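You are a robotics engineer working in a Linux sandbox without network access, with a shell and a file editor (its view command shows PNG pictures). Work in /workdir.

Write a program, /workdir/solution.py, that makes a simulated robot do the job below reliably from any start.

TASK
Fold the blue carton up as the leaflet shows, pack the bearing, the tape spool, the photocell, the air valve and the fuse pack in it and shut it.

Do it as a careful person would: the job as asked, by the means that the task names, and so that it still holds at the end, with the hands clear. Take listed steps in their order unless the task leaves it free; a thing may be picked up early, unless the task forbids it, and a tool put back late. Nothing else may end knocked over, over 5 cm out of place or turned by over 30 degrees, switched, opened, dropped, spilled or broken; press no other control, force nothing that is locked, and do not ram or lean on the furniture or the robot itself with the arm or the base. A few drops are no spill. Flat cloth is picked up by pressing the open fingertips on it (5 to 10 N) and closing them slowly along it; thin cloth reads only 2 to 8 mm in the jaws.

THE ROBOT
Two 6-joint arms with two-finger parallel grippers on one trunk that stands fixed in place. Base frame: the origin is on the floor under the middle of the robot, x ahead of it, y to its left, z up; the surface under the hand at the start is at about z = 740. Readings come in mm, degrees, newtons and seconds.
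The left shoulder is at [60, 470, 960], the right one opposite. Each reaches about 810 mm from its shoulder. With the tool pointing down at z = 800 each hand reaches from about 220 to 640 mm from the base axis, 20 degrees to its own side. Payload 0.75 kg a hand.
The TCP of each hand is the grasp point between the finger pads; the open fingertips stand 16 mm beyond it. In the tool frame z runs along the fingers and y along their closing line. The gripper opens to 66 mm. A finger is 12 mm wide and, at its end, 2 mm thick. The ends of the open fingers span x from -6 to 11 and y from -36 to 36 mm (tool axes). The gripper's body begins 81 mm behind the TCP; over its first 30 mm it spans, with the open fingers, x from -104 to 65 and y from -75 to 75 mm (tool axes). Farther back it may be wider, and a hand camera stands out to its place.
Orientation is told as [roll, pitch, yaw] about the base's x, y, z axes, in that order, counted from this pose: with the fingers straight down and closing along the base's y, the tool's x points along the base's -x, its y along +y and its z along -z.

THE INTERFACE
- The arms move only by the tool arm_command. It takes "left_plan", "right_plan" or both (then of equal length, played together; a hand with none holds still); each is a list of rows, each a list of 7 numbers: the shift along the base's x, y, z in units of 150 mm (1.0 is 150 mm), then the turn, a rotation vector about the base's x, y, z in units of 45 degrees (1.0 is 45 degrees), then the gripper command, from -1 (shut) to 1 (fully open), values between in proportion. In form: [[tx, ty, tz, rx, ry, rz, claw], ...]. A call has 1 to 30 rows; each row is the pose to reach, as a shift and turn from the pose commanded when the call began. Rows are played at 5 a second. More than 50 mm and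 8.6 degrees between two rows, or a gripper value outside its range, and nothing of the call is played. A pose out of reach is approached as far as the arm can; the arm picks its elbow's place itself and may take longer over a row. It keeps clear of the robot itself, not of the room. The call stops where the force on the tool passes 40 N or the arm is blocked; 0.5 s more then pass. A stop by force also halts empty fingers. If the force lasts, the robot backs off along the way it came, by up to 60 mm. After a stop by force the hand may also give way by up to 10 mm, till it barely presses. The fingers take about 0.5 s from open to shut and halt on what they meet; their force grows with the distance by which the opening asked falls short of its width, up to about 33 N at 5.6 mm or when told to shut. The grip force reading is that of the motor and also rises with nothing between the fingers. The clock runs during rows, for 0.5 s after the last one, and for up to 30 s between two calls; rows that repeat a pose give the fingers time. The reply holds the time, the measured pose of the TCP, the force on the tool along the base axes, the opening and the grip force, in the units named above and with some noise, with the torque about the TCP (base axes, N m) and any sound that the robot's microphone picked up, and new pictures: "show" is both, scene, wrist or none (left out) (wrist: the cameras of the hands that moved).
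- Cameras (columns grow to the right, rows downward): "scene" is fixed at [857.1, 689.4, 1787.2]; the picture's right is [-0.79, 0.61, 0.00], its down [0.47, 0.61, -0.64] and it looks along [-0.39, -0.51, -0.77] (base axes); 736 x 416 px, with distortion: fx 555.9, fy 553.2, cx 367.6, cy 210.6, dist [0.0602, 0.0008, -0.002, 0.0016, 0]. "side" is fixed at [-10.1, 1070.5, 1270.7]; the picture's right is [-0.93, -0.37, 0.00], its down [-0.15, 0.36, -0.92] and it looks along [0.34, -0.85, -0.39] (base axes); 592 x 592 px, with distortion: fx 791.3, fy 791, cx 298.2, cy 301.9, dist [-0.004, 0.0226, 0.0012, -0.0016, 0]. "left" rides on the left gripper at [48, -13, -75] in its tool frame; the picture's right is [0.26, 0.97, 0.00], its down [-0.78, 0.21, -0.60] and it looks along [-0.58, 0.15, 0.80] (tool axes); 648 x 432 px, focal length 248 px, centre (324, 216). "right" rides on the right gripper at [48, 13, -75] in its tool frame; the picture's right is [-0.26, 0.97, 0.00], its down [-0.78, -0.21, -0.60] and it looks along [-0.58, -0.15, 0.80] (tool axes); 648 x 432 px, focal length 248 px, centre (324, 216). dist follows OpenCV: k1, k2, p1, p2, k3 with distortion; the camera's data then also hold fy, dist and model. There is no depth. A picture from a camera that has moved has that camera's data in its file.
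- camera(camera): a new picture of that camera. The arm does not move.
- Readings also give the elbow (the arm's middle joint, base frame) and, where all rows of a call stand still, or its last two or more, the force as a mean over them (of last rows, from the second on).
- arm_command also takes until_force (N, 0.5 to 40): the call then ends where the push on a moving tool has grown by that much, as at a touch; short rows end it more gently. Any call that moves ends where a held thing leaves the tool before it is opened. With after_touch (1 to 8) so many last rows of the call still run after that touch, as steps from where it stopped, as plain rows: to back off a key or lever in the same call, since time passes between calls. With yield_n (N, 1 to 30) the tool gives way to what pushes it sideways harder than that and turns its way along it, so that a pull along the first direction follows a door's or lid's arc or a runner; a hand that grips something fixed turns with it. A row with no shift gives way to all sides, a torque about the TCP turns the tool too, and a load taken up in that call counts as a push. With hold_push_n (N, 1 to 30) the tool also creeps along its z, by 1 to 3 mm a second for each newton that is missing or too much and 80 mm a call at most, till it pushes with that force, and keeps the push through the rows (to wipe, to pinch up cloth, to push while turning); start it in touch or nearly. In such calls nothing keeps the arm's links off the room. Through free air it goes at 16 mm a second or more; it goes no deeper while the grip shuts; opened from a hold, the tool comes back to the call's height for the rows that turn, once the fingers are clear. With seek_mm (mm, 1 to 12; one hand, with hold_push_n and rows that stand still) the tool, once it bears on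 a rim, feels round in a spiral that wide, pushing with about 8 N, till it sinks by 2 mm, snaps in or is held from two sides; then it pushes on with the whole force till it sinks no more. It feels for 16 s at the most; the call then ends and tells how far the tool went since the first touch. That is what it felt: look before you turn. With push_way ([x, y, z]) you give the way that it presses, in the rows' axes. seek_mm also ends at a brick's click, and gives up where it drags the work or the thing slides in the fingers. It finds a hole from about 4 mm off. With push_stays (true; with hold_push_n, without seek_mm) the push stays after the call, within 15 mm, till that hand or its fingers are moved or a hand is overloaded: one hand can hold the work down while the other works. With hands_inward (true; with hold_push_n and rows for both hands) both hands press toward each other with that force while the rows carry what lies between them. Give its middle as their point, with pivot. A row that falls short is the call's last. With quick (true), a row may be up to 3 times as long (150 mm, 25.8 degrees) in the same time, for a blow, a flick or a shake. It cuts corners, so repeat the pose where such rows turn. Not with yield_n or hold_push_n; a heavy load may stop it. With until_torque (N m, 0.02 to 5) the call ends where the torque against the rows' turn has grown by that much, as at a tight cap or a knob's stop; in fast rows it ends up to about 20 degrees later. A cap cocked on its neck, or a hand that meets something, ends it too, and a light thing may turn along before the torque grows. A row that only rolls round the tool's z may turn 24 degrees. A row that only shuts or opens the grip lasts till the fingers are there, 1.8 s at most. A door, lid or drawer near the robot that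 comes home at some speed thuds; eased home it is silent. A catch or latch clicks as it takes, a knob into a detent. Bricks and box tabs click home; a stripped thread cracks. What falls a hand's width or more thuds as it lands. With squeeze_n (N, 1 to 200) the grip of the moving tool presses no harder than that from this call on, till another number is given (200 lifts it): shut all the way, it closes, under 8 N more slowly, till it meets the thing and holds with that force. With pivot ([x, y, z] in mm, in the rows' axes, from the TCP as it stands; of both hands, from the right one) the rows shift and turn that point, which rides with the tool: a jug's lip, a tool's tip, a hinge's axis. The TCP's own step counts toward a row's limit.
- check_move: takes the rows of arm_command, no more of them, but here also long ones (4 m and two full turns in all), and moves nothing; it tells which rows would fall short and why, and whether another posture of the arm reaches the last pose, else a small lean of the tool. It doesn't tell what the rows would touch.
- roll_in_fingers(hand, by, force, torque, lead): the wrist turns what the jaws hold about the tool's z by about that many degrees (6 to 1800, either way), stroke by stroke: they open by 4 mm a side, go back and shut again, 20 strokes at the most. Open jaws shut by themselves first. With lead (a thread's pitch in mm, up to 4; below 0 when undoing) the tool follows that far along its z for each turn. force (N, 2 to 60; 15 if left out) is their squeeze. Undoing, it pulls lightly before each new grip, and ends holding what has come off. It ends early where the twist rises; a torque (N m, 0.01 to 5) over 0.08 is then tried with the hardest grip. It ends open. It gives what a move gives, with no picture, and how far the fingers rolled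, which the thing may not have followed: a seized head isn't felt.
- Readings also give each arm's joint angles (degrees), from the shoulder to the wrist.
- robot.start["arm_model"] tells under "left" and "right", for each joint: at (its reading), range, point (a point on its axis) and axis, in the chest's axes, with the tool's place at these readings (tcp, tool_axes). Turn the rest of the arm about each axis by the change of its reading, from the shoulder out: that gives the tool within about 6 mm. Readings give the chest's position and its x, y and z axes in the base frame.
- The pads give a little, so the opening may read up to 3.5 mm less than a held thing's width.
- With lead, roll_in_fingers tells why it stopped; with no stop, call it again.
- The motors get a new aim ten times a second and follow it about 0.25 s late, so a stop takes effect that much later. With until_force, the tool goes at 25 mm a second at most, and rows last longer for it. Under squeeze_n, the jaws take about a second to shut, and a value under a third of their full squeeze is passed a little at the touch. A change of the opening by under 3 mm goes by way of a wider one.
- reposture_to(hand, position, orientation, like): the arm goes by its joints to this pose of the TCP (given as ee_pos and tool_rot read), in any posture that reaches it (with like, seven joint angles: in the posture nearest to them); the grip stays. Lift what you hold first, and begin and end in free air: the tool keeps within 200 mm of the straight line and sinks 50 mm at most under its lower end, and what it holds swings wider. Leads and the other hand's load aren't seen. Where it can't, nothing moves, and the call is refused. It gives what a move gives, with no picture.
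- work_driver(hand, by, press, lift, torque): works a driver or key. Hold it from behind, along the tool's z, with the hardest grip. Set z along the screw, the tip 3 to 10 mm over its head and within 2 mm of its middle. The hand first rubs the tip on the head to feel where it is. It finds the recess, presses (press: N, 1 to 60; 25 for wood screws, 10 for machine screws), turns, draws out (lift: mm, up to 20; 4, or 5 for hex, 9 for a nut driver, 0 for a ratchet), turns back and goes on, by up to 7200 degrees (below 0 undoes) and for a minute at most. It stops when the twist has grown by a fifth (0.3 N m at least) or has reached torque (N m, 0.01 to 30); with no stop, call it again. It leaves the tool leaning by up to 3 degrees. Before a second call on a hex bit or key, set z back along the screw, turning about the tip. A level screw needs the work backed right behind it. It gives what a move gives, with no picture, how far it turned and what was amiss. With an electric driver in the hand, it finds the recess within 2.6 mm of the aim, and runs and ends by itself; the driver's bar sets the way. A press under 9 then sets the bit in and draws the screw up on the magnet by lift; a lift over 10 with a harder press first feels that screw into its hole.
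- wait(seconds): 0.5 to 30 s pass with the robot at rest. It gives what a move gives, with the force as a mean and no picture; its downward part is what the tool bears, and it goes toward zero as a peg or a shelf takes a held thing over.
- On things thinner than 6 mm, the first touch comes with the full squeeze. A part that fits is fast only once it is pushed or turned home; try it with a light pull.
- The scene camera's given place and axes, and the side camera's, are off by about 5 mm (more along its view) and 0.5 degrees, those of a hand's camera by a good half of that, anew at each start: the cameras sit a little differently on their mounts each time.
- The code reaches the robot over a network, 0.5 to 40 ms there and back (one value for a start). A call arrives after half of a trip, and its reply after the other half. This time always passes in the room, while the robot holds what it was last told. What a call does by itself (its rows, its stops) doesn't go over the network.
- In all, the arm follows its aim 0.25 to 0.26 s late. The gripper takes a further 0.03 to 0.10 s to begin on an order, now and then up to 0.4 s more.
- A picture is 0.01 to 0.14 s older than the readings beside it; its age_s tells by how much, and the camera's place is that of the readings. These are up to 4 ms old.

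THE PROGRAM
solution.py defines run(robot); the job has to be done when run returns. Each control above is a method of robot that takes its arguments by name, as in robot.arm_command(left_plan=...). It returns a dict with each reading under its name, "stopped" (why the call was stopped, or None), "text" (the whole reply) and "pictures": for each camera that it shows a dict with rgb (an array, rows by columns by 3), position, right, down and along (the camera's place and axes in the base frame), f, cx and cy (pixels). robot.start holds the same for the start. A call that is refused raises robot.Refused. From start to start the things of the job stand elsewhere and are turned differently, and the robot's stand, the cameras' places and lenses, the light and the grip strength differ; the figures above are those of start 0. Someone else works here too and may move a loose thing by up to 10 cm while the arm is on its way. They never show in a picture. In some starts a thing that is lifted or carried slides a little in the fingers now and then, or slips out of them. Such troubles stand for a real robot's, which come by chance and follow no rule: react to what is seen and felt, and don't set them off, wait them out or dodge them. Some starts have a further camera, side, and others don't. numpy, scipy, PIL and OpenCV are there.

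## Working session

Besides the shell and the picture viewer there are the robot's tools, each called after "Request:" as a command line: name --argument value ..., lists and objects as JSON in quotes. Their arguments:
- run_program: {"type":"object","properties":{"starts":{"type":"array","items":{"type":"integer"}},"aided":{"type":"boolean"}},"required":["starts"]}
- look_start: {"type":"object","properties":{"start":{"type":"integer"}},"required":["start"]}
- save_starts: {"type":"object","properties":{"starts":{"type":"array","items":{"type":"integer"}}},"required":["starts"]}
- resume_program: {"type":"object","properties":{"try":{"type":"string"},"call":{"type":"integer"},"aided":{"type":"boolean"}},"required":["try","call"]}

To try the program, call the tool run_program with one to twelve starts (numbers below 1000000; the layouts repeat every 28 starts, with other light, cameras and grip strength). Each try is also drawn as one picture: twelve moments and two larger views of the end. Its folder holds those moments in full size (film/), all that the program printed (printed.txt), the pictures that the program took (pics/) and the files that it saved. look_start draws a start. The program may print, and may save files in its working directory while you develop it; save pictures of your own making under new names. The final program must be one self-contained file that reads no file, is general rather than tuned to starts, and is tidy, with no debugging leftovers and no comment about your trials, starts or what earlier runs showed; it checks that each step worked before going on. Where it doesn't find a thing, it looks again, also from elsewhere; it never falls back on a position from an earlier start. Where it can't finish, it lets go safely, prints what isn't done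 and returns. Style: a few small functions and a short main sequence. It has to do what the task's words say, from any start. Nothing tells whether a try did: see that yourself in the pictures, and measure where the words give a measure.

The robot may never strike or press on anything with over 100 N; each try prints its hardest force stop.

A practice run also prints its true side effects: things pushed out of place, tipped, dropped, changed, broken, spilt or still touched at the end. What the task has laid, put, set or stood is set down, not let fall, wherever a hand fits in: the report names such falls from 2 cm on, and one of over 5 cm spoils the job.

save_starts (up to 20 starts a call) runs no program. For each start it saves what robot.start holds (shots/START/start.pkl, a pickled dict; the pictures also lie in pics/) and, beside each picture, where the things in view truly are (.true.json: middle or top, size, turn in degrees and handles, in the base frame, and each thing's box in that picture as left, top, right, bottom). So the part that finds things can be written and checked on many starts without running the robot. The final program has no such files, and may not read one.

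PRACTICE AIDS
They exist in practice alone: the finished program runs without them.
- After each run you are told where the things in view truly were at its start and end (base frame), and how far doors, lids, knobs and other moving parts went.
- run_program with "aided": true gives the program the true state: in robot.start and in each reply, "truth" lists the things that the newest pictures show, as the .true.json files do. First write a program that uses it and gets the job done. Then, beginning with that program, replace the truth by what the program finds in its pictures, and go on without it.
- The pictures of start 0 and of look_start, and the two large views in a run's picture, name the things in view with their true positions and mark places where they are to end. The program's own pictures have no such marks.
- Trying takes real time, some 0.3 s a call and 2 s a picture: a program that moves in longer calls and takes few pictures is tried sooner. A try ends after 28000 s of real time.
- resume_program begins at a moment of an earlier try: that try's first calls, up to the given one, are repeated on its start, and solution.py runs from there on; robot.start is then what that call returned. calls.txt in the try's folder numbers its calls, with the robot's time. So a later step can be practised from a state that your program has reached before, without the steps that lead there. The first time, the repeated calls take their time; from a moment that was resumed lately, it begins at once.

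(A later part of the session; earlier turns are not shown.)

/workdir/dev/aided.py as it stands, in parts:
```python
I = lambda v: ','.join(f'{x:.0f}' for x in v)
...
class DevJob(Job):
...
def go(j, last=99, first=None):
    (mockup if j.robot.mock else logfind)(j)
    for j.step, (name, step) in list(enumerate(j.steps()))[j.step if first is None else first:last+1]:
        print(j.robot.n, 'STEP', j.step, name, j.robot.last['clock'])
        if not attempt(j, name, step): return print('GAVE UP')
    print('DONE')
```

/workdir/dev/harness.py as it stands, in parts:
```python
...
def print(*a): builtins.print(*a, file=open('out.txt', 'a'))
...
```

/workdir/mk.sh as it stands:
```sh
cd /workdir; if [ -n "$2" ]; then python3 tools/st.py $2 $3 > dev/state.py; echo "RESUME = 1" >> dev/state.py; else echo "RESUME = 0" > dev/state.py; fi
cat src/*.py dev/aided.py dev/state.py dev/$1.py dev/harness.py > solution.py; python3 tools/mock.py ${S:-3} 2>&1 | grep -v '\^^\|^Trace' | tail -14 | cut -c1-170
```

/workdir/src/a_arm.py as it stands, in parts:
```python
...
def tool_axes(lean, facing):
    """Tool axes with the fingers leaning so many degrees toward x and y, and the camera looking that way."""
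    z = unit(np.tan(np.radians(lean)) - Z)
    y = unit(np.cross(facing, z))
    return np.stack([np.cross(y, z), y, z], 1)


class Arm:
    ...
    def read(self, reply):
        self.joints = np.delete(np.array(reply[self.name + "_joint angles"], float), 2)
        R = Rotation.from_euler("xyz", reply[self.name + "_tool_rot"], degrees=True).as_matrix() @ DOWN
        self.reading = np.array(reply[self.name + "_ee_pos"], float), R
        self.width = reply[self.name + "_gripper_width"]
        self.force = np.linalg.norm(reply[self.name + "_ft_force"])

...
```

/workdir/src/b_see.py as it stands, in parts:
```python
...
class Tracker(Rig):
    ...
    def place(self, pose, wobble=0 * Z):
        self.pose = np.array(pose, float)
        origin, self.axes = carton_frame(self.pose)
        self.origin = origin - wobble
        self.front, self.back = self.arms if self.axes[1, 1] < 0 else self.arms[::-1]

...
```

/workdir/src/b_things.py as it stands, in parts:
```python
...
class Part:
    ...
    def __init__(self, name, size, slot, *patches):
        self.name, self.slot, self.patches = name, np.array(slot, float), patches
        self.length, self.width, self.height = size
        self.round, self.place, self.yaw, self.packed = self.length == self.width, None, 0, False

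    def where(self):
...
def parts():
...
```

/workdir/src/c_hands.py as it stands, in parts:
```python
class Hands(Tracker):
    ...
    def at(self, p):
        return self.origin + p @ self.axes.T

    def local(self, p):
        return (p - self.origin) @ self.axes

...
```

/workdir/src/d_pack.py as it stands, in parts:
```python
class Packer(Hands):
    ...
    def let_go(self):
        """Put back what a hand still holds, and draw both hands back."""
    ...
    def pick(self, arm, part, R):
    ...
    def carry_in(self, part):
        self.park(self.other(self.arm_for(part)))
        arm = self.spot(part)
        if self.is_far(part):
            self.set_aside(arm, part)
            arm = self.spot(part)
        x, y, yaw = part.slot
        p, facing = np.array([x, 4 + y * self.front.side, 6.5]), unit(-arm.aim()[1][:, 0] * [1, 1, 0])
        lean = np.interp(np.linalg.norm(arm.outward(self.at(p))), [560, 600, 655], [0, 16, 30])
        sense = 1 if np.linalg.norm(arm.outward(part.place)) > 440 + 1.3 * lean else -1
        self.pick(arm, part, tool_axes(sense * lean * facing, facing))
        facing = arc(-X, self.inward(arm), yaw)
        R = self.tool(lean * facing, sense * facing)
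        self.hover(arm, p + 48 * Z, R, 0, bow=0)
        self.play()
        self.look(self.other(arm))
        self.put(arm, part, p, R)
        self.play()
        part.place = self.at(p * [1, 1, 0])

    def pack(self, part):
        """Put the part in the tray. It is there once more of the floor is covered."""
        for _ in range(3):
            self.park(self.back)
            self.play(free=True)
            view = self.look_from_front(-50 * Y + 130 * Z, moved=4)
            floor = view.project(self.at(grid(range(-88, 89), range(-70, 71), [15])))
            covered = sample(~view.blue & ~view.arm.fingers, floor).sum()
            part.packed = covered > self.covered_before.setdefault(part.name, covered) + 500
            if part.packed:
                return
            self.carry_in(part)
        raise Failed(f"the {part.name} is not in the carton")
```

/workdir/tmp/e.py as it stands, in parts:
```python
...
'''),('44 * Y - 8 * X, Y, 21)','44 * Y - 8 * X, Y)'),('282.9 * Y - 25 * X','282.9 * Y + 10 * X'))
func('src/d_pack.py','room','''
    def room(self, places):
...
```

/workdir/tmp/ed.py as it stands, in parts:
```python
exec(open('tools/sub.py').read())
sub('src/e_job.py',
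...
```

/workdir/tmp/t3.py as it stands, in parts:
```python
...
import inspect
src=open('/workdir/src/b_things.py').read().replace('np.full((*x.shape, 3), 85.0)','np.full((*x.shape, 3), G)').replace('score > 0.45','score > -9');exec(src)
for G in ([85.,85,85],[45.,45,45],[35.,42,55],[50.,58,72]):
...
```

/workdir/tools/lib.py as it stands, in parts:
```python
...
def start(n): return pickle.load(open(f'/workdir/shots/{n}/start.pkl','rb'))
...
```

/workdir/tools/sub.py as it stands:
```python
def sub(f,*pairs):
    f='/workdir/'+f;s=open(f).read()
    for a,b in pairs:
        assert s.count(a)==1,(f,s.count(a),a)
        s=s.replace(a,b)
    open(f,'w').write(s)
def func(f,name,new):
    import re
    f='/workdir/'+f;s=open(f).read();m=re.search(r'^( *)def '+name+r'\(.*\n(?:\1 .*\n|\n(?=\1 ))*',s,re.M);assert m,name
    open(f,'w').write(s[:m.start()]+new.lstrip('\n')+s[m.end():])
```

View /workdir/tmp/m.png

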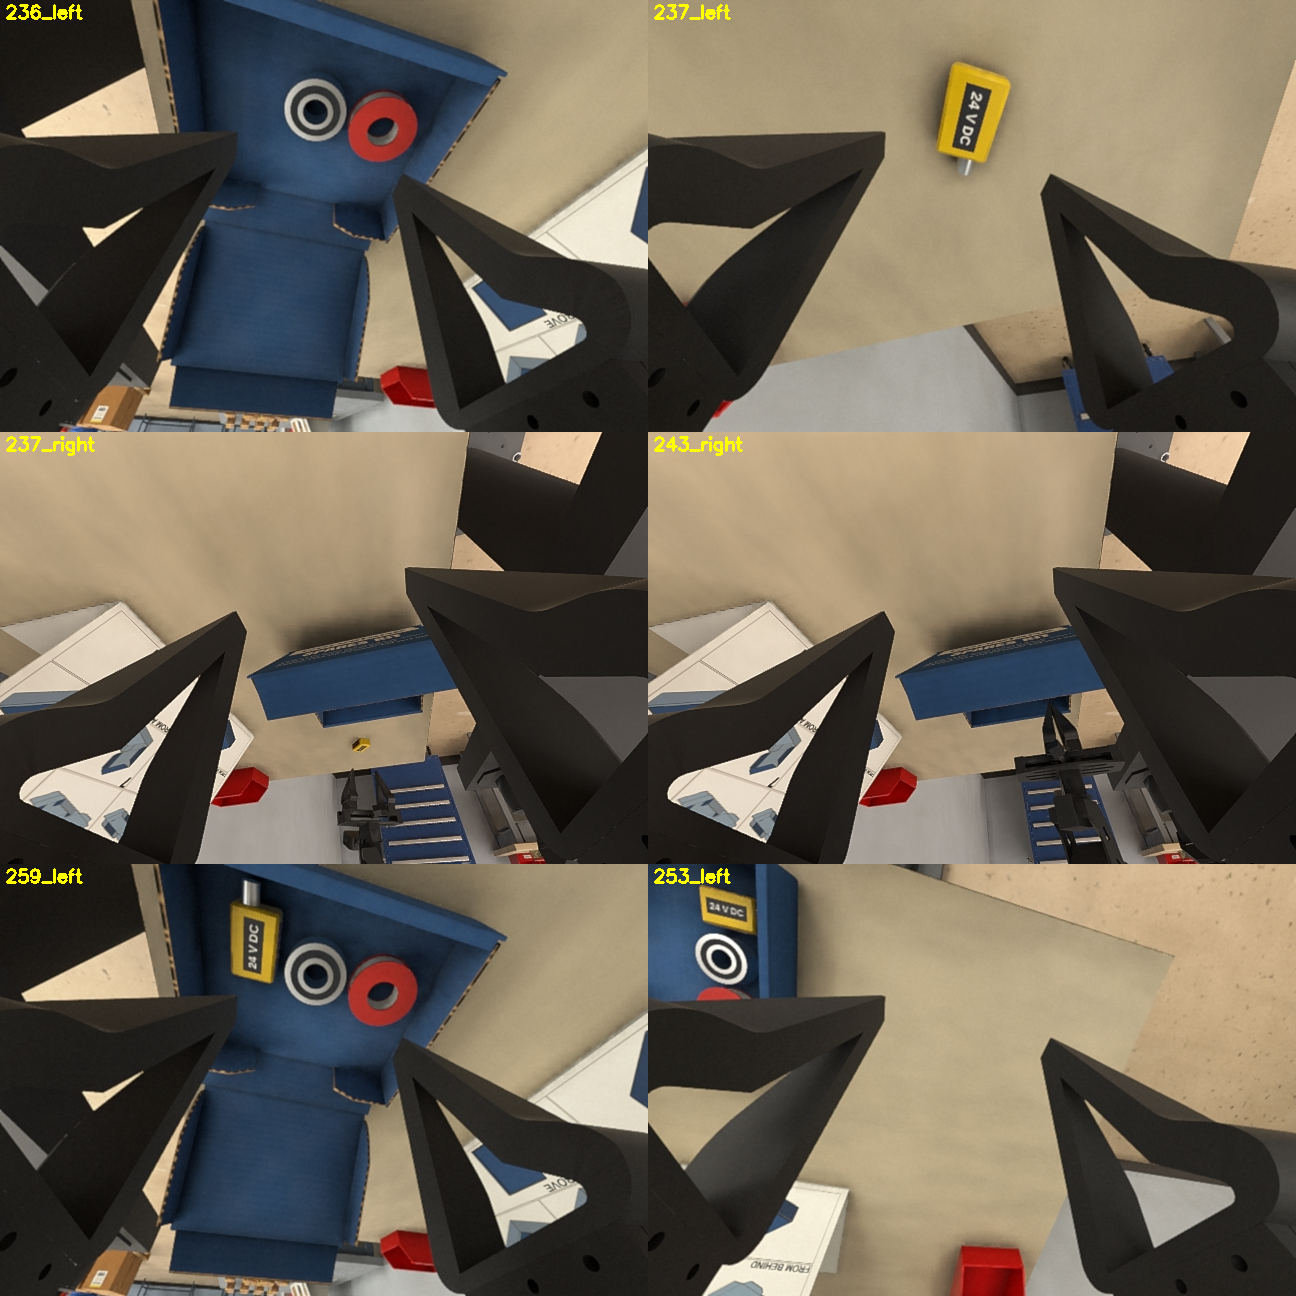

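```bash
cd /workdir && cat src/b_see.py; sed -n 40,80p dev/aided.py
```

```text
def grid(*axes):
    return np.stack(np.meshgrid(*axes, indexing="ij"), -1).astype(float)


def along(line, step):
    """Points spaced along a polyline, clear of its corners, and the direction at each."""
    pairs = [(a + unit(b - a) * s, unit(b - a)) for a, b in zip(line, line[1:])
             for s in np.arange(step / 2, np.linalg.norm(b - a) - step / 3, step)]
    return np.array(pairs).transpose(1, 0, 2)


def sample(image, pixels):
    return map_coordinates(image, [pixels[..., 1], pixels[..., 0]], order=1, output=float)


class View:
    """A picture with its camera, and which of its pixels are carton blue, and which table or cut card."""

    def __init__(self, reply, arm=None):
        picture = reply["pictures"][arm.name if arm else "scene"]
        self.arm, self.joints = arm, arm and arm.joints
        self.position = np.array(picture["position"], float)
        self.axes = np.array([picture[key] for key in ("right", "down", "along")], float).T
        self.lens = np.array([[picture["f"], 0, picture["cx"]], [0, picture.get("fy", picture["f"]), picture["cy"]], Z])
        rgb = cv2.undistort(picture["rgb"], self.lens, np.array(picture.get("dist", np.zeros(5)), float))
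        self.rgb = cv2.GaussianBlur(rgb.astype(np.float32), (0, 0), 0.7) + 8
        red, _, blue = self.rgb.transpose(2, 0, 1)
        lit = (red > 1.08 * blue) & (red > 85)
        self.table = np.median(self.rgb[lit], 0) if lit.any() else np.array([180, 165, 140])
        self.tint, self.blue = blue - red, blue > 1.45 * red
        self.warm = self.tint < 0.23 * (self.table[2] - self.table[0])

    def shades(self):
        """The colours as shares of the table's colour, with the carton and the hand's own fingers painted out."""
        hidden = binary_opening(self.blue, iterations=2) | (self.arm.fingers if self.arm else False)
        return np.where(binary_dilation(hidden, iterations=4)[..., None], 0.85, self.rgb / self.table).astype(np.float32)

    def true(self):
        return self.arm.true_view(self, self.arm.error)

    def project(self, points):
        p = (points - self.position) @ self.axes @ self.lens.T
        return p[..., :2] / np.maximum(p[..., 2:], 1e-3)

    def rays(self, pixels):
        return np.insert(pixels, 2, 1, -1) @ np.linalg.inv(self.lens).T @ self.axes.T

    def lift(self, pixels, height):
        """The points, so high above the table, that these pixels show."""
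        rays = self.rays(pixels)
        return self.position + rays * (TABLE + height - self.position[2]) / np.minimum(rays[..., 2:], -1e-3)

    def normals(self, points, tangents):
        return unit(self.project(points + tangents) - self.project(points)) @ [[0, -1], [1, 0]]

    def blue_ends(self, pixels, normals, reach):
        """How far along each normal the blue ends, and whether it does."""
        steps = np.arange(-reach - 2, reach + 3)
        line = pixels[:, None] + steps[:, None] * normals[:, None]
        tint, blue, warm = (sample(image, line) for image in (self.tint, self.blue, self.warm))
        steps, drop = steps[2:-2], np.maximum(tint[:, 1:-3] - tint[:, 3:-1], 0.01)
        score = drop * (blue[:, :-4] > 0.5) * (warm[:, 4:] > 0.5) / (1 + 2 * abs(steps) / reach)
        drop = drop ** 2 * (abs(steps - steps[score.argmax(1), None]) <= 2)
        return drop @ steps / drop.sum(1), score.max(1) > 0


def camera_shift(view, brightest):
    """How far the hand's camera sits from its given place, by the outline of the open fingers."""
    p, R = view.arm.chain(view.joints)[2:]
    light = np.log(np.clip(brightest, 60, 130))
    finger = np.array([[-4.9, 33, -4], [-1.2, 33, 16.3], [8.4, 33, 16.3], [8.4, 34.9, 16.3], [13.2, 41.8, -4]])
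    points, tangents = np.hstack([along(finger, 2), along(finger[::-1] * [1, -1, 1], 2)]) @ R.T
    across, best = view.normals(p + points, tangents), 0 * Z
    for step, width in ((1.2, 2.5), (0.2, 1)):
        def contrast(shifts):
            pixels = view.project(p + points - (shifts @ R.T)[:, None])
            return (sample(light, pixels + width * across) - sample(light, pixels - width * across)).sum(1)
        best = best_of(contrast, best + step * grid(*[range(-9, 10)] * 3))
    return best


def blank():
    """The carton's panels: name, parent and outline in the flat blank. An outline begins and ends on its crease."""
    middle = [("base", "base", [[96.5, -81.6], [96.5, 81.6]]),
              ("front wall", "base", [[96.5, -81.6], [96.5, -129.6]]),
              ("wall top", "front wall", [[94.5, -129.6], [93.9, -136.3]]),
              ("inner wall", "wall top", [[93.9, -136.3], [91.1, -182.7], [71.6, -182.7], [69.1, -185.7],
                                          [38.5, -185.7], [36.1, -182.7]]),
              ("back wall", "base", [[96.5, 81.6], [96.5, 129.7]]),
              ("lid", "back wall", [[92, 129.7], [92, 282.9]]),
              ("flap", "lid", [[86.8, 282.9], [74.9, 322.4]])]
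    panels = [(name, parent, half + [[-x, y] for x, y in half[::-1]]) for name, parent, half in middle]
    for where, sign in (("near", 1), ("far", -1)):
        panels += [(f"{where} {name}", parent, np.array(outline) * [sign, 1]) for name, parent, outline in (
            ("side", "base", [[96.5, -78.3], [144.7, -78.3], [144.7, 78.3], [96.5, 78.3]]),
            ("front ear", where + " side", [[100, -78.3], [100, -138], [133, -138], [142.8, -118], [142.8, -78.3]]),
            ("back ear", where + " side", [[100, 78.3], [100, 135], [132.3, 135], [142.5, 115], [142.5, 78.3]]),
            ("wing", "lid", [[92, 136.7], [105.5, 142.2], [118, 156], [131.4, 180.6], [131.4, 261], [92, 276.5]]))]
    return [(name, parent, np.insert(np.array(outline, float), 2, 1.5, 1)) for name, parent, outline in panels]


class Carton:
    """The carton's shape in its own frame, and the edges that a camera sees of it."""

    def __init__(self):
        self.names, parents, self.outlines = zip(*blank())
        self.parents, self.angles = [self.names.index(name) for name in parents], np.zeros(len(parents))
        self.labels, self.hinges, rims = np.full((700, 700), -1, np.int16), [], []
        for i, outline in enumerate(self.outlines):
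            cv2.fillPoly(self.labels, [np.round(outline[:, :2] + 350).astype(np.int32)], i)
            axis = unit(outline[0] - outline[-1])
            sense = np.sign(np.cross(axis, outline.mean(0) - outline[0])[2])
            self.hinges.append(axis * sense)
            points, tangents = along(np.vstack([outline, outline[:1]]), 4)
            rims.append((np.full(len(points), i), points, tangents * sense))
        self.owner, self.points, self.tangents = map(np.concatenate, zip(*rims))
        self.cut = self.panel_at(self.points + 2 * np.cross(self.tangents, Z)) < 0

    def __getitem__(self, name):
        return self.angles[self.names.index(name)]

    def __setitem__(self, name, angle):
        self.angles[self.names.index(name)] = angle

    def panel_at(self, points):
        column, row = np.clip(np.round(points[..., :2] + 350), 0, 699).astype(int).T
        return self.labels[row, column].T

    def family(self, names):
        """Which panels are these or hang on them, apart from the ears, which bend easily."""
        family = np.isin(self.names, names)
        for i, parent in enumerate(self.parents):
            family[i] |= family[parent] and not self.names[i].endswith(" ear")
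        return family

    def frames(self, angles):
        R, t = np.tile(np.eye(3), (len(angles), 1, 1)), np.zeros((len(angles), 3))
        for i, (parent, outline) in enumerate(zip(self.parents[1:], self.outlines[1:]), 1):
            R[i] = R[parent] @ turn(self.hinges[i] * angles[i])
            t[i] = t[parent] + (R[parent] - R[i]) @ outline[0]
        return R, t

    def bent(self, points, owner, angles):
        R, t = self.frames(angles)
        return np.einsum("nab,nb->na", R[owner], points) + t[owner]

    def top(self):
        points = self.bent(self.points, self.owner, self.angles)
        return points[points[:, 2].argmax()] * [0, 1, 1]

    def hits(self, eye, rays):
        """For each panel and ray, at what multiple of the ray they meet."""
        depths = []
        for i, (R, t) in enumerate(zip(*self.frames(self.angles))):
            start, ways = (eye - t) @ R, rays @ R
            depth = (1.5 - start[2]) / (ways[:, 2] + 1e-9)
            depths.append(np.where((depth > 0) & (self.panel_at(start + depth[:, None] * ways) == i), depth, np.inf))
        return np.array(depths)

    def edges(self, view, chosen=slice(None)):
        """Where the blue should end in a view: points of the flat blank, their panels, pixels and outward normals."""
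        owner = self.owner[chosen]
        R, t = (frame[owner] for frame in self.frames(self.angles))
        eye = np.einsum("na,nab->nb", view.position - t, R) - self.points[chosen]
        flat = self.points[chosen] + 1.5 * np.sign(eye) * Z
        points = self.bent(flat, owner, self.angles)
        pixels = view.project(points)
        normals = view.normals(points, np.einsum("nab,nb->na", R, self.tangents[chosen]))
        normals *= -np.sign(eye[:, 2:] * np.linalg.det(view.axes))
        cut = self.cut[chosen] & ((unit(eye) * np.cross(self.tangents[chosen], Z)).sum(1) > 0.3)
        free = np.isinf(self.hits(view.position, view.rays(pixels + 4 * normals)).min(0))
        seen = (cut | free) & (self.hits(view.position, points - view.position).min(0) > 0.98)
        return flat[seen], owner[seen], pixels[seen], normals[seen]

    def agreement(self, view, chosen=slice(None)):
        """How many points of the edges the picture bears out, less those that it contradicts."""
        _, _, pixels, normals = self.edges(view, chosen)
        off, found = view.blue_ends(pixels, normals, 8)
        line = pixels[:, None] + np.arange(-8, 9)[:, None] * normals[:, None]
        plain = np.maximum(sample(view.blue, line).min(1), sample(view.warm, line).min(1))
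        return (found / (1 + (off / 6) ** 2) - plain).sum()

    def measure(self, views, ranges):
        """Set the creases named to those of their angles that agree best with the views."""
        chosen = self.family(list(ranges))[self.owner]
        creases = [self.names.index(name) for name in ranges]
        before, trials, scores = self.angles[creases], grid(*ranges.values()).reshape(-1, len(ranges)), []
        for trial in trials:
            self.angles[creases] = trial
            sunk = max(0, -4 - self.bent(self.points, self.owner, self.angles)[chosen, 2].min())
            scores.append(sum(self.agreement(view, chosen) for view in views) - abs(trial - before).sum() / 50 - 3 * sunk)
        self.angles[creases] = trials[np.argmax(scores)]


def posed(points, poses):
    """The points of a thing on the table, for each of its poses (x, y, yaw)."""
    flat = (points[:, 0] + 1j * points[:, 1]) * np.exp(1j * np.radians(poses[:, 2:])) + poses[:, :1] + 1j * poses[:, 1:2]
    return np.stack([flat.real, flat.imag, 0 * flat.real + TABLE + points[:, 2]], -1)


def best_of(score, trials):
    trials = trials.reshape(-1, 3)
    return trials[np.concatenate([score(part) for part in np.array_split(trials, len(trials) // 3000 + 1)]).argmax()]


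def find_carton(carton, views):
    """The pose at which the carton, folded as it is, has the most blue inside its cut edges and table outside."""
    rim = np.flatnonzero(carton.cut)[::5]
    points = np.vstack([carton.bent(carton.points[rim] + out * np.cross(carton.tangents[rim], Z), carton.owner[rim],
                                    carton.angles) for out in (-12, 12)])

    def score(poses):
        blue = sum(sample(view.blue - 1.0 * view.warm, view.project(posed(points, poses))) for view in views)
        return blue @ np.repeat([1, -1], len(rim))
    rough = [best_of(score, grid(range(270, 560, 16), range(-290, 300, 16), range(yaw - 84, yaw + 85, 8)))
             for yaw in (0, 180)]
    fine = np.array([best_of(score, pose + grid(range(-16, 17, 4), range(-20, 21, 4), range(-6, 7, 2))) for pose in rough])
    return best_of(score, fine)


def carton_frame(pose):
    """Origin and axes of the carton's frame: X toward the robot, Y toward the lid, Z up from the table."""
    R = turn(Z * pose[2])
    return np.array([*pose[:2], TABLE]), R * [-np.sign(R[0, 0]), 1, 1]


class Tracker(Rig):
    """Keeps one estimate of the arms' errors and the carton's pose and creases, corrected by each picture."""

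    def __init__(self, robot):
        super().__init__(robot)
        self.carton, self.watched = Carton(), []
        arm = [1, 1, 1, 2.5, 2.5, 2.5, 5, 5, 3, .5, .5, 2, 2, .5, .4, .8, .3, .3, .3]
        self.doubt = np.diag(np.r_[arm, arm, np.full(18, 0.05)] ** 2)
        self.place([400, 0, 180])

    def place(self, pose, wobble=0 * Z):
        self.pose = np.array(pose, float)
        origin, self.axes = carton_frame(self.pose)
        self.origin = origin - wobble
        self.front, self.back = self.arms if self.axes[1, 1] < 0 else self.arms[::-1]

    def state(self):
        return np.r_[self.arms[0].error, self.arms[1].error, self.pose, self.carton.angles, np.zeros(6)]

    def placed(self, view, state):
        """A hand's view in the carton's frame."""
        origin, axes = carton_frame(state[38:41])
        view = view.arm.true_view(view, state[19 * self.arms.index(view.arm):][:19], state[56:])
        view.position, view.axes = (view.position - origin) @ axes, axes.T @ view.axes
        return view

    def measure(self, views):
        for ranges in self.watched:
            self.carton.measure([self.placed(view, self.state()) for view in views], ranges)

    def fit(self, view, moved):
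        """Fit the estimate to a view, if that shows the carton, which may have moved so far."""
        carton, x, x0 = copy.copy(self.carton), self.state(), self.state()
        creases = 6 * np.isin(carton.names, sum(map(list, self.watched), [])) + (abs(carton.angles) > 5)
        doubt = np.diag(np.r_[np.zeros(38), moved, moved, moved / 3, creases, [0.8] * 3, [0.2] * 3] ** 2)
        doubt[:56, :56] += self.doubt
        prior = np.linalg.inv(doubt)
        for reach in (40, 30, 20, 14, 9, 6, 4, 4)[0 if doubt.diagonal()[[4, 23, 40]].max() > 2 else 2:]:
            flat, owner, pixels, normals = carton.edges(self.placed(view, x))
            off, found = view.blue_ends(pixels, normals, reach)
            if found.sum() < 15:
                self.stats = int(found.sum()), 0, x[56:]  # dev
                return False
            J = approx_fprime(x, lambda x: (self.placed(view, x).project(carton.bent(flat, owner, x[41:56]))
                                            * normals).sum(1), 1e-4)
            weighed = J.T * found / (1 + (4 * off / reach) ** 2) / (0.7 + reach / 4) ** 2
            x = x + np.linalg.solve(prior + weighed @ J, weighed @ off - prior @ (x - x0))
            carton.angles = x[41:56]
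        self.stats = int(found.sum()), round(carton.agreement(self.placed(view, x))), x[56:]  # dev
        if carton.agreement(self.placed(view, x)) < 0.5 * found.sum():
            return False
        self.arms[0].error, self.arms[1].error, self.carton.angles = x[:19], x[19:38], x[41:56]
        self.doubt = np.linalg.inv(prior + weighed @ J)[:56, :56]
        self.place(x[38:41], x[56:59])
        return True
    Failed.__init__ = boom
def logfind(job):
    def find(p, *a):
        ok = _find(p, *a); t = job.robot.T.get(p.name)
        print(job.robot.n, 'FIND', p.name, ok, f'{p.score:.2f}', *((I(p.place[:2]), *(('err', I((p.place-t['centre'])[:2]), 'yaw', I([wrap(2*(p.yaw-t['yaw']))/2*(not p.round)]), 'z', t['foot_top_z'], t['tilt']) if t else ())) if ok else ()))
        return ok
    Part.find = find
def go(j, last=99, first=None):
    (mockup if j.robot.mock else logfind)(j)
    for j.step, (name, step) in list(enumerate(j.steps()))[j.step if first is None else first:last+1]:
        print(j.robot.n, 'STEP', j.step, name, j.robot.last['clock'])
        if not attempt(j, name, step): return print('GAVE UP')
    print('DONE')
```

```bash
cd /workdir && for r in 111_start303 112_start485 112_start554 112_start450; do echo $r; ls runs/$r/pics | grep png | sed 's/.png//;s/_left/l/;s/_right/r/' | tr '\n' ' ' | grep -oP '(\S+ ){21}\d+_scene' ; done
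cat > solution.py <<'E'
def run(robot):
    print(robot.start["text"])
E
```

```text
111_start303
022l 024l 031l 032l 032r 037l 037r 041l 041r 042l 042r 044l 044r 045l 045r 047l 047r 048l 048r 050l 050r 051_scene
155l 159l 162r 163r 167l 167r 169r 174l 174r 175l 175r 176l 176r 177l 177r 178l 178r 180l 180r 181l 181r 182_scene
283l 283r 288l 293l 295l 296l 296r 304l 304r 305l 305r 306l 306r 307l 307r 308l 308r 309l 309r 310l 310r 311_scene
112_start485
009r 010l 010r 012l 012r 013_scene 014r 022l 022r 023l 023r 025l 025r 026l 026r 028l 028r 029l 029r 031l 031r 032_scene
192r 193r 197l 197r 199r 203r 204r 212l 212r 213l 213r 214l 214r 215l 215r 216l 216r 217l 217r 218l 218r 219_scene
112_start554
113l 118l 118r 122l 122r 128r 134l 140l 140r 141l 141r 142l 142r 143l 143r 144l 144r 145l 145r 147l 147r 148_scene
174r 175l 175r 176_scene 180l 183r 184r 192l 192r 193l 193r 194l 194r 195l 195r 196l 196r 197l 197r 198l 198r 200_scene
277l 277r 282r 287l 289l 290l 290r 297l 297r 299l 299r 300l 300r 301l 301r 302l 302r 303l 303r 304l 304r 305_scene
112_start450
013_scene 014r 021r 022l 022r 027l 027r 033l 033r 035l 035r 036l 036r 038l 038r 039l 039r 040l 040r 042l 042r 043_scene
130l 134l 134r 138l 138r 144r 150l 155l 155r 156l 156r 158l 158r 159l 159r 160l 160r 161l 161r 162l 162r 163_scene
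```

Request:
resume_program --try "112_start420" --call 199

```text
start 420: the program ran to its end; ended at 596 s after 0 calls; force stops 0; side effects: kit eye was dropped, not set down; photocell was let fall 5 cm into its place; picture: runs/113_start420/film.png
truly, at the start (base frame, mm): blue carton middle [452.0, 33.0, 741.0], turned 154.0 degrees; bearing middle [345.0, 330.0, 749.0], turned 102.0 degrees; blue carton inside top [451.0, 32.0, 743.0], turned 154.0 degrees; tape spool middle [496.0, 269.0, 749.0], turned -50.0 degrees; photocell middle [323.0, 240.0, 749.0], turned 54.0 degrees; air valve middle [385.0, -416.0, 750.0], turned -107.0 degrees; fuse pack middle [590.0, -228.0, 749.0], turned 32.0 degrees; blue carton lid middle [360.0, -151.0, 741.0], turned to 0.0 degrees (shut 90.0, open 0.0); blue carton right lid wing middle [259.0, -105.0, 741.0], turned to 0.0 degrees (shut 90.0, open 0.0); blue carton back wall middle [405.0, -61.0, 741.0], turned to -0.0 degrees (shut 90.0, open 0.0); blue carton right back ear middle [297.0, -7.0, 741.0], turned to 0.0 degrees (shut 90.0, open 0.0); blue carton lid flap middle [317.0, -237.0, 741.0], turned to 0.0 degrees (shut 90.0, open 0.0); blue carton left lid wing middle [457.0, -203.0, 741.0], turned to 0.0 degrees (shut 90.0, open 0.0); blue carton left back ear middle [513.0, -114.0, 741.0], turned to 0.0 degrees (shut 90.0, open 0.0); blue carton right front ear middle [392.0, 183.0, 741.0], turned to -0.0 degrees (shut 90.0, open 0.0); blue carton right side middle [344.0, 87.0, 741.0], turned to 0.0 degrees (shut 90.0, open 0.0)
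truly, at the end (base frame, mm): blue carton middle [403.0, 74.0, 741.0], turned -179.0 degrees; bearing middle [400.0, 94.0, 752.0], turned -47.0 degrees; blue carton inside top [403.0, 72.0, 743.0], turned -179.0 degrees; tape spool middle [456.0, 93.0, 752.0], turned -39.0 degrees; photocell middle [352.0, 108.0, 752.0], turned 91.0 degrees; air valve middle [372.0, -446.0, 750.0], turned -108.0 degrees; fuse pack middle [493.0, -383.0, 749.0], turned 42.0 degrees; blue carton right side middle [307.0, 73.0, 766.0], turned to 91.2 degrees (shut 90.0, open 0.0); blue carton right front ear middle [336.0, 152.0, 765.0], turned to 89.6 degrees (shut 90.0, open 0.0); blue carton wall top middle [402.0, 152.0, 789.0], turned to 94.0 degrees (shut 90.0, open 0.0); blue carton inner wall middle [402.0, 148.0, 765.0], turned to 85.2 degrees (shut 90.0, open 0.0); blue carton front wall middle [402.0, 156.0, 766.0], turned to 89.4 degrees (shut 90.0, open 0.0); blue carton lid flap middle [405.0, -140.0, 901.0], turned to 64.4 degrees (shut 90.0, open 0.0); blue carton right back ear middle [335.0, -4.0, 765.0], turned to 91.5 degrees (shut 90.0, open 0.0); blue carton left front ear middle [470.0, 153.0, 766.0], turned to 89.6 degrees (shut 90.0, open 0.0); blue carton back wall middle [404.0, -29.0, 754.0], turned to 30.3 degrees (shut 90.0, open 0.0)
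truly, parts that move: blue carton lid turns from 90 (shut) to 0 (open) degrees: 0 at the start, -0.5 to 44.1 on the way, 19.5 at the end; blue carton right lid wing turns from 90 (shut) to 0 (open) degrees: 0 at the start, 0 to 172 on the way, 90.2 at the end; blue carton back wall turns from 90 (shut) to 0 (open) degrees: -0 at the start, -2.4 to 30.7 on the way, 30.3 at the end; blue carton right back ear turns from 90 (shut) to 0 (open) degrees: 0 at the start, -73.8 to 172 on the way, 91.5 at the end; blue carton lid flap turns from 90 (shut) to 0 (open) degrees: 0 at the start, -0.1 to 128.8 on the way, 64.4 at the end; blue carton left lid wing turns from 90 (shut) to 0 (open) degrees: 0 at the start, 0 to 172 on the way, 90.1 at the end; blue carton left back ear turns from 90 (shut) to 0 (open) degrees: 0 at the start, -55.8 to 172 on the way, 88.9 at the end; blue carton right front ear turns from 90 (shut) to 0 (open) degrees: -0 at the start, -78 to 170.4 on the way, 89.6 at the end
clock: 595.6
left_ee_pos: [345.6, 102.1, 827.3]
left_tool_rot: [1.6, 0.8, 89.0]
left_ft_force: [2.6, -3.6, -1.2]
left_moment: [-0.17, -0.04, 0.09]
left_gripper_width: 0.0
left_gripper_force: 17.6
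left_joint angles: [51.4, 32.2, 0.0, 88.9, 2.1, 59.2, 139.2]
left_elbow: [191.1, 306.2, 1181.7]
right_ee_pos: [406.8, -249.7, 959.6]
right_tool_rot: [3.1, -12.9, 87.3]
right_ft_force: [-0.5, -0.8, -0.7]
right_moment: [0.09, -0.1, -0.09]
right_gripper_width: 65.5
right_gripper_force: 0.2
right_joint angles: [26.3, 10.0, 0.0, 97.7, 13.6, 69.4, -65.9]
right_elbow: [159.0, -421.1, 1245.1]
left joints allow a turn about the tool's z of: [310.0, -30.0]
chest position: [-0.1, -0.2, 960.0]
chest axes: [[1.0, 0.0, 0.0], [0.0, 1.0, 0.0], [0.0, 0.0, 1.0]]
stopped in row 14 (left hand): the held thing left the tool; the commanded pose is now the measured one
```

```bash
cd /workdir && cp -r src src_v1 && python3 - <<'E'
exec(open('tools/sub.py').read())
sub('src/b_things.py',("""        self.round, self.place, self.yaw, self.packed = self.length == self.width, None, 0, False
""","""        self.round, self.place, self.yaw = self.length == self.width, None, 0
        self.packed, self.regrips = False, 0
"""))
sub('src/d_pack.py',
("""        self.pick(arm, part, tool_axes(sense * lean * facing, facing))
""","""        self.pick(arm, part, tool_axes(sense * lean * facing, facing))
        part.regrips = 2
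"""),
("""        part.place = self.at(p * [1, 1, 0])
""","""        part.place, part.regrips = self.at(p * [1, 1, 0]), 0
"""),
('''        """Put the part in the tray. It is there once more of the floor is covered."""
''','''        """Put the part in the tray. It is there once more of the floor is covered. If it has fallen in, it may lie
        askew or in another's place, so it is gripped again and set down, where the fingers can get at it."""
'''),
("""            part.packed = covered > self.covered_before.setdefault(part.name, covered) + 500
            if part.packed:
                return
""","""            part.packed = covered > self.covered_before.setdefault(part.name, covered) + 500 and part.regrips < 1
            if part.packed:
                return
            part.regrips -= 1
"""))
E
cat > dev/traydrop.py <<'E'
TRIES = 5
def dropper(j, todo):
    rng = np.random.default_rng(int(abs(j.robot.start['left_ft_force'][0] * 1000 + j.robot.start['left_ee_pos'][0] * 10)))
    play = DevJob.play
    def dropping(*a, **k):
        f = sys._getframe(1)
        if f.f_code.co_name == 'carry_in' and (arm := f.f_locals['arm']).picked_at and (i := j.parts.index(f.f_locals['part'])) in todo:
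            todo.remove(i); over = [n for n, r in enumerate(arm.rows[:-1]) if (abs(j.local(r[0])[:2]) < [70, 55]).all()] or [len(arm.rows) - 2]
            n = over[int(len(over) * rng.random() ** 2)]
            print(j.robot.n, 'DROP', j.parts[i].name, n, len(arm.rows), I(j.local(arm.rows[n][0])))
            arm.rows[n:n + 2] = [(p, R, min(66, arm.width + 14)) for p, R, _ in arm.rows[n:n + 2]]
            arm.rows += [(*arm.rows[-1][:2], 0)] * 3
        return play(*a, **k)
    DevJob.play = dropping
def main(j):
    if j.robot.start['clock'] > 500:
        for n in j.carton.names[1:]: j.carton[n] = 90
        j.carton['flap'], j.carton['back wall'], j.carton['lid'] = 64, 30, 19
        for p, q in zip(j.parts, ([400, 94, 740], [456, 93, 740])): p.packed, p.place = True, np.array(q, float)
        j.parts[2].regrips = 2; j.covered_before['photocell'] = 3000
        j.place([403, 74, 181]); j.let_go(); dropper(j, {3, 4}); go(j, first=11)
    else:
        if not j.robot.mock: dropper(j, set(range(5)))
        go(j)
E
sh mk.sh traydrop | head -3
```

```text
ok 224 calls 588 s
  fold_wings.fold.sweep.engage.touch right limit (16, [41, 23, 136, 111, 21, -159])
  fold_wings.fold.sweep.engage right limit (16, [41, 23, 136, 110, 21, -158])
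```

Request:
resume_program --try "112_start420" --call 199 --aided true

```text
start 420: the program ran to its end; ended at 1043 s after 148 calls; force stops 0; side effects: kit valve was dropped, not set down; kit fuses was dropped, not set down; air valve was let fall 7 cm into its place; fuse pack was let fall 10 cm into its place; picture: runs/114_start420/film.png
truly, at the start (base frame, mm): blue carton middle [452.0, 33.0, 741.0], turned 154.0 degrees; bearing middle [345.0, 330.0, 749.0], turned 102.0 degrees; blue carton inside top [451.0, 32.0, 743.0], turned 154.0 degrees; tape spool middle [496.0, 269.0, 749.0], turned -50.0 degrees; photocell middle [323.0, 240.0, 749.0], turned 54.0 degrees; air valve middle [385.0, -416.0, 750.0], turned -107.0 degrees; fuse pack middle [590.0, -228.0, 749.0], turned 32.0 degrees; blue carton lid middle [360.0, -151.0, 741.0], turned to 0.0 degrees (shut 90.0, open 0.0); blue carton right lid wing middle [259.0, -105.0, 741.0], turned to 0.0 degrees (shut 90.0, open 0.0); blue carton back wall middle [405.0, -61.0, 741.0], turned to -0.0 degrees (shut 90.0, open 0.0); blue carton right back ear middle [297.0, -7.0, 741.0], turned to 0.0 degrees (shut 90.0, open 0.0); blue carton lid flap middle [317.0, -237.0, 741.0], turned to 0.0 degrees (shut 90.0, open 0.0); blue carton left lid wing middle [457.0, -203.0, 741.0], turned to 0.0 degrees (shut 90.0, open 0.0); blue carton left back ear middle [513.0, -114.0, 741.0], turned to 0.0 degrees (shut 90.0, open 0.0); blue carton right front ear middle [392.0, 183.0, 741.0], turned to -0.0 degrees (shut 90.0, open 0.0); blue carton right side middle [344.0, 87.0, 741.0], turned to 0.0 degrees (shut 90.0, open 0.0)
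truly, at the end (base frame, mm): blue carton middle [388.0, 88.0, 741.0], turned -179.0 degrees; photocell middle [334.0, 118.0, 752.0], turned 91.0 degrees; air valve middle [429.0, 36.0, 753.0], turned 2.0 degrees; blue carton wall top middle [387.0, 166.0, 789.0], turned to 93.8 degrees (shut 90.0, open 0.0); blue carton front wall middle [387.0, 170.0, 766.0], turned to 89.4 degrees (shut 90.0, open 0.0); blue carton inner wall middle [387.0, 163.0, 765.0], turned to 85.4 degrees (shut 90.0, open 0.0); blue carton lid flap middle [387.0, 158.0, 764.0], turned to 84.9 degrees (shut 90.0, open 0.0); blue carton lid middle [388.0, 81.0, 786.0], turned to 94.7 degrees (shut 90.0, open 0.0); blue carton right side middle [291.0, 86.0, 766.0], turned to 89.7 degrees (shut 90.0, open 0.0); blue carton right lid wing middle [296.0, 82.0, 768.0], turned to 89.6 degrees (shut 90.0, open 0.0); blue carton left side middle [485.0, 90.0, 766.0], turned to 89.7 degrees (shut 90.0, open 0.0); blue carton left lid wing middle [480.0, 85.0, 768.0], turned to 89.5 degrees (shut 90.0, open 0.0); blue carton back wall middle [389.0, 5.0, 766.0], turned to 87.5 degrees (shut 90.0, open 0.0); blue carton left back ear middle [459.0, 11.0, 766.0], turned to 89.4 degrees (shut 90.0, open 0.0); blue carton right back ear middle [320.0, 8.0, 766.0], turned to 89.4 degrees (shut 90.0, open 0.0)
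truly, parts that move: blue carton lid turns from 90 (shut) to 0 (open) degrees: 0 at the start, 0 to 94.7 on the way, 94.7 at the end; blue carton right lid wing turns from 90 (shut) to 0 (open) degrees: 0 at the start, 0 to 90.2 on the way, 89.6 at the end; blue carton back wall turns from 90 (shut) to 0 (open) degrees: -0 at the start, -0 to 90.5 on the way, 87.5 at the end; blue carton right back ear turns from 90 (shut) to 0 (open) degrees: 0 at the start, 0 to 91.5 on the way, 89.4 at the end; blue carton lid flap turns from 90 (shut) to 0 (open) degrees: 0 at the start, 0 to 136.1 on the way, 84.9 at the end; blue carton left lid wing turns from 90 (shut) to 0 (open) degrees: 0 at the start, 0 to 90.1 on the way, 89.5 at the end; blue carton left back ear turns from 90 (shut) to 0 (open) degrees: 0 at the start, 0 to 90.2 on the way, 89.4 at the end; blue carton right front ear turns from 90 (shut) to 0 (open) degrees: -0 at the start, -0 to 89.6 on the way, 89.6 at the end
```

```bash
cd /workdir && grep -v "look_round\| fit \|repose\|let_go" runs/114_start420/out.txt | cut -c1-150 | head -130
```

```text
2 STEP 11 pack the photocell 600.5
12 FIND photocell True 0.85 343,95 err -2,-11 yaw 0 z [743.0, 762.0] 0
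12 FIND air valve True 0.82 372,-445 err 0,1 yaw 0 z [740.0, 761.0] 0
12 FIND fuse pack True 0.83 493,-383 err 0,0 yaw 0 z [740.0, 759.0] 0
13 pack r -1,330,198 e -1,-0,0 F -8,-4,1 w66/0
14 look_from_front l 0,-51,131 e 0,-1,1 F -1,-0,4 w66/0
14 FIT l ok (314, 301) pose 404,70,180 err 1,-4,-1 wob 0,0,0
15 spot r -0,329,199 e -0,-1,-0 F -5,-2,-2 w66/0 l 61,-25,72 e -0,0,1 F -0,1,3 w66/0
15 FIND photocell True 0.84 346,95 err 1,-11 yaw 0 z [743.0, 762.0] 0
16 lower l 55,-25,16 e -3,1,6 F -0,-2,9 w49/0
Could not pack the photocell: the fingers do not get down beside the photocell
28 FIND photocell True 0.86 339,99 err -1,-7 yaw 1 z [743.0, 762.0] 0
28 FIND air valve True 0.81 374,-443 err 2,3 yaw 0 z [740.0, 761.0] 0
28 FIND fuse pack True 0.84 494,-382 err 1,1 yaw 0 z [740.0, 759.0] 0
29 pack r -0,330,196 e -0,0,-0 F -8,-3,-1 w66/0
30 look_from_front l -1,-49,132 e -1,1,2 F 2,-3,1 w66/0
30 FIT l ok (290, 281) pose 398,73,181 err 0,-2,0 wob -0,0,0
31 spot r -1,329,197 e -1,-1,0 F -8,-4,-1 w66/0 l 58,-27,71 e -1,0,1 F -1,-0,2 w66/0
31 FIND photocell True 0.86 340,98 err 0,-8 yaw 1 z [743.0, 762.0] 0
32 lower l 56,-26,13 e -2,0,3 F -2,1,5 w49/0
33 pick l 58,-27,4 e 0,-0,1 F -1,1,5 w31/22
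34 carry_in l 57,-23,56 e 0,0,1 F -0,0,3 w31/22
35 carry_in r 0,331,197 e 0,1,0 F -4,-2,-1 w66/0 [391, 77, 741, -178, 0] bw=28
35 FIT r ok (200, 161) pose 394,75,182 err 3,-2,-0 wob 0,-0,0
36 put l 57,-24,50 e -0,-1,-1 F -6,8,-3 w31/22
37 lower l 59,-24,14 e 1,-1,0 F 1,-1,1 w31/22
38 carry_in l 58,-23,82 e 1,-1,0 F -1,2,-5 w66/0
39 pack r 0,330,198 e 0,0,3 F -1,0,2 w66/0
40 look_from_front l -0,-50,129 e -0,-0,-1 F 1,1,-5 w66/0 [387, 77, 741, -178, 0]
40 FIT l ok (290, 277) pose 388,75,182 err 1,-2,0 wob 0,0,0
40 STEP 12 pack the air valve 728.9
41 pack r -1,329,195 e -1,-1,0 F -8,-2,-0 w66/0
42 look_from_front l 1,-50,130 e 1,0,-0 F -7,7,-2 w66/0
42 FIT l ok (302, 295) pose 387,75,182 err 0,-2,0 wob 0,-0,0
43 spot r 31,517,71 e -1,0,1 F -2,-0,4 w66/0 l -1,-229,195 e -1,1,0 F -7,4,-1 w66/0
43 FIND air valve True 0.73 374,-443 err 2,3 yaw 0 z [740.0, 761.0] 0
44 lower r 32,517,12 e 1,-0,1 F 5,1,3 w44/0
45 pick r 31,516,4 e -1,-1,0 F 7,1,4 w26/22
45 DROP air valve 31 34 -39,50,100
46 carry_in r -36,49,87 e  F 8,12,-2 w26/23
47 carry_in r -38,42,53 e 1,0,-1 F 3,5,2 w0/16
48 carry_in l 1,-230,195 e 1,0,1 F -4,2,-0 w66/0
48 FIT l ok (387, 350) pose 389,76,182 err 2,-1,-0 wob -0,-0,0
49 put r -38,40,52 e 1,-2,0 F 7,12,0 w0/16
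Could not pack the air valve: the air valve is not in the fingers
61 FIND air valve True 0.60 427,22 err -3,-5 yaw 14 z [743.0, 764.0] 0
61 FIND fuse pack True 0.84 494,-382 err 1,1 yaw 0 z [740.0, 759.0] 0
62 pack r -1,330,194 e -1,-0,1 F -8,-4,1 w66/0
63 look_from_front l -1,-51,130 e -1,-1,0 F -1,2,3 w66/0
63 FIT l ok (307, 293) pose 388,75,182 err 1,-2,0 wob -0,0,0
64 spot r -0,330,195 e -0,0,0 F -4,-3,-1 w66/0 l -34,49,71 e -0,0,1 F -1,1,4 w66/0
64 FIND air valve True 0.49 477,20 err 47,-7 yaw -16 z [743.0, 764.0] 0
65 spot l -79,47,69 e -1,-0,0 F -1,2,3 w66/0 lfe=90
65 FIND air valve True 0.64 429,21 err -1,-6 yaw 12 z [743.0, 764.0] 0
66 spot l -35,50,71 e 0,-0,1 F -1,2,3 w66/0
66 FIND air valve True 0.49 476,20 err 46,-7 yaw -16 z [743.0, 764.0] 0
67 spot l -77,47,69 e -0,-0,-0 F -1,1,3 w66/0
67 FIND air valve True 0.62 429,21 err -1,-6 yaw 12 z [743.0, 764.0] 0
Could not pack the air valve: the air valve is not to be seen
79 FIND air valve True 0.62 427,23 err -3,-4 yaw 12 z [743.0, 764.0] 0
79 FIND fuse pack True 0.83 493,-381 err 0,2 yaw 0 z [740.0, 759.0] 0
80 pack r -1,330,194 e -1,-0,1 F -7,-3,0 w66/0
81 look_from_front l -0,-50,131 e -0,0,1 F -1,1,3 w66/0
81 FIT l ok (310, 299) pose 387,75,182 err -0,-2,0 wob -0,0,0
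82 spot r -0,330,196 e -0,0,1 F 3,1,-2 w66/0 l -34,48,70 e 0,-0,0 F -1,-0,2 w66/0
82 FIND air valve True 0.49 476,20 err 46,-7 yaw -18 z [743.0, 764.0] 0
83 spot l -79,47,69 e -1,-1,-0 F -1,2,2 w66/0
83 FIND air valve True 0.64 428,22 err -2,-5 yaw 12 z [743.0, 764.0] 0
84 spot l -36,49,71 e -1,0,1 F -2,1,3 w66/0
84 FIND air valve True 0.49 477,21 err 47,-6 yaw -16 z [743.0, 764.0] 0
85 spot l -80,46,69 e -1,-0,0 F -1,2,3 w66/0
85 FIND air valve True 0.64 428,22 err -2,-5 yaw 12 z [743.0, 764.0] 0
Could not pack the air valve: the air valve is not to be seen
97 FIND air valve True 0.57 427,23 err -3,-4 yaw 18 z [743.0, 764.0] 0
97 FIND fuse pack True 0.85 495,-381 err 2,2 yaw 0 z [740.0, 759.0] 0
98 pack r -1,330,194 e -1,0,0 F -8,-5,0 w66/0
99 look_from_front l 0,-51,130 e 0,-1,-0 F 1,0,2 w66/0
99 FIT l ok (278, 288) pose 387,77,182 err -0,-0,0 wob 0,-0,-0
99 STEP 13 pack the fuse pack 916.0
100 pack r -1,331,194 e -1,1,-0 F -7,-4,0 w66/0
101 look_from_front l -1,-50,129 e -1,-0,-1 F -3,4,-0 w66/0
101 FIT l ok (280, 290) pose 387,77,182 err -0,-0,0 wob -0,0,-0
102 spot r -93,462,71 e -1,0,1 F -0,-1,2 w66/0 l -1,-230,194 e -1,0,-0 F -7,3,-2 w66/0
102 FIND fuse pack True 0.87 494,-379 err 1,4 yaw 0 z [740.0, 759.0] 0
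103 lower r -91,459,11 e -0,-0,1 F 2,1,3 w58/0
104 pick r -91,460,4 e -0,1,0 F 2,1,5 w39/22
104 DROP fuse pack 32 37 30,52,113
105 carry_in r 12,103,160 e  F 7,8,-1 w39/22
106 carry_in r 41,39,55 e 1,-1,0 F -1,-2,3 w0/18
107 carry_in l 0,-230,195 e 0,-0,1 F -3,2,-2 w66/0 rbe=89
107 FIT l ok (357, 333) pose 387,76,182 err 0,-1,-0 wob -0,0,0
108 put r 42,39,52 e 2,-1,1 F -1,-2,3 w0/17
Could not pack the fuse pack: the fuse pack is not in the fingers
120 FIND fuse pack True 0.71 344,30 err -3,-7 yaw 2 z [743.0, 783.0] 90
121 pack r -1,330,194 e -1,0,-0 F -8,-4,0 w66/0
122 look_from_front l -1,-49,130 e -1,1,-0 F 0,-0,2 w66/0
122 FIT l ok (272, 286) pose 387,76,182 err -0,-1,0 wob 0,-0,-0
123 spot r -0,330,194 e -0,0,-1 F -6,-3,-2 w66/0 l 45,45,69 e 0,-0,-0 F -2,1,3 w66/0
123 FIND fuse pack True 0.53 346,33 err -1,-4 yaw -4 z [743.0, 783.0] 90
124 spot l 41,41,71 e -1,-1,1 F -1,1,2 w66/0 rfe=90
124 FIND fuse pack True 0.50 347,34 err 0,-3 yaw -12 z [743.0, 783.0] 90
125 spot l 41,41,70 e -1,0,0 F -1,2,3 w66/0
125 FIND fuse pack True 0.50 347,35 err 0,-2 yaw -16 z [743.0, 783.0] 90
126 lower l 38,39,12 e -4,-1,2 F -1,-1,6 w58/0
127 pick l 39,40,5 e -2,0,2 F -2,4,9 w19/21
128 carry_in l 39,40,55 e -1,0,0 F -1,1,3 w18/20
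129 carry_in r 1,331,195 e 1,1,0 F -4,-2,-2 w66/0 [386, 78, 741, -178, 0] rbe=84 bw=26
129 FIT r ok (310, 252) pose 386,77,182 err -0,-1,0 wob 0,-0,0
130 put l 39,39,52 e -1,-1,0 F -1,1,2 w18/21
131 lower l 41,41,13 e -1,-0,-0 F -1,1,3 w18/20
132 carry_in l 42,41,81 e 1,-0,-1 F -1,1,-4 w66/0
133 pack r -0,330,190 e -0,-0,1 F -1,1,3 w66/0
134 look_from_front l -1,-50,130 e -1,0,-0 F -5,6,-3 w66/0
134 FIT l ok (291, 266) pose 386,77,182 err -0,-1,0 wob 0,-0,0
134 STEP 14 shut the lid 1004.9
135 look_from_front r 1,330,188 e 1,0,-0 F 0,0,2 w66/0 l -1,-120,90 e -1,0,-0 F -7,5,-2 w66/0 l=18
135 FIT l ok (323, 297) pose 386,78,182 err -0,0,0 wob -0,-0,0 bw 32/26 l 10/18
136 hold l -59,-80,94 e 1,0,1 F 0,1,2 w0/17
137 hold l -61,-80,51 e -1,0,-1 F 0,0,9 w0/17
138 swing_lid r 23,54,176 e  F 5,7,0 w0/17
139 swing_lid r 23,34,79 e 3,-3,2 F -2,-2,6 w0/18
140 swing_lid r 23,39,70 e 3,2,-4 F 7,8,4 w66/0
141 tuck_flap r 21,32,69 e 1,-0,-1 F 5,6,3 w66/0 l 1,-101,96 e 1,-1,-0 F 4,-3,2 w0/18
142 tuck_flap l 3,-58,85 e 3,4,3 F 3,-9,4 w0/17
143 tuck_flap r 20,31,61 e 0,1,1 F 7,11,16 w66/0 l 3,-66,57 e 3,3,1 F -2,-5,-0 w0/17
144 tuck_flap l -1,-95,71 e -1,-0,1 F -5,3,-4 w0/17
145 press_lid r 20,28,50 e 0,2,-0 F 7,10,15 w66/0
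146 press_lid l 5,-56,47 e 5,-1,-3 F 4,-7,11 w0/17
147 press_lid r 19,28,120 e -1,1,-0 F -0,-0,-4 w66/0
148 shut_lid r -0,331,130 e -0,1,0 F -1,-1,2 w66/0 l 0,-231,131 e 0,-1,1 F 5,-2,-1 w66/0 [388, 88, 741, -179, 0] lf=85 l=95
```

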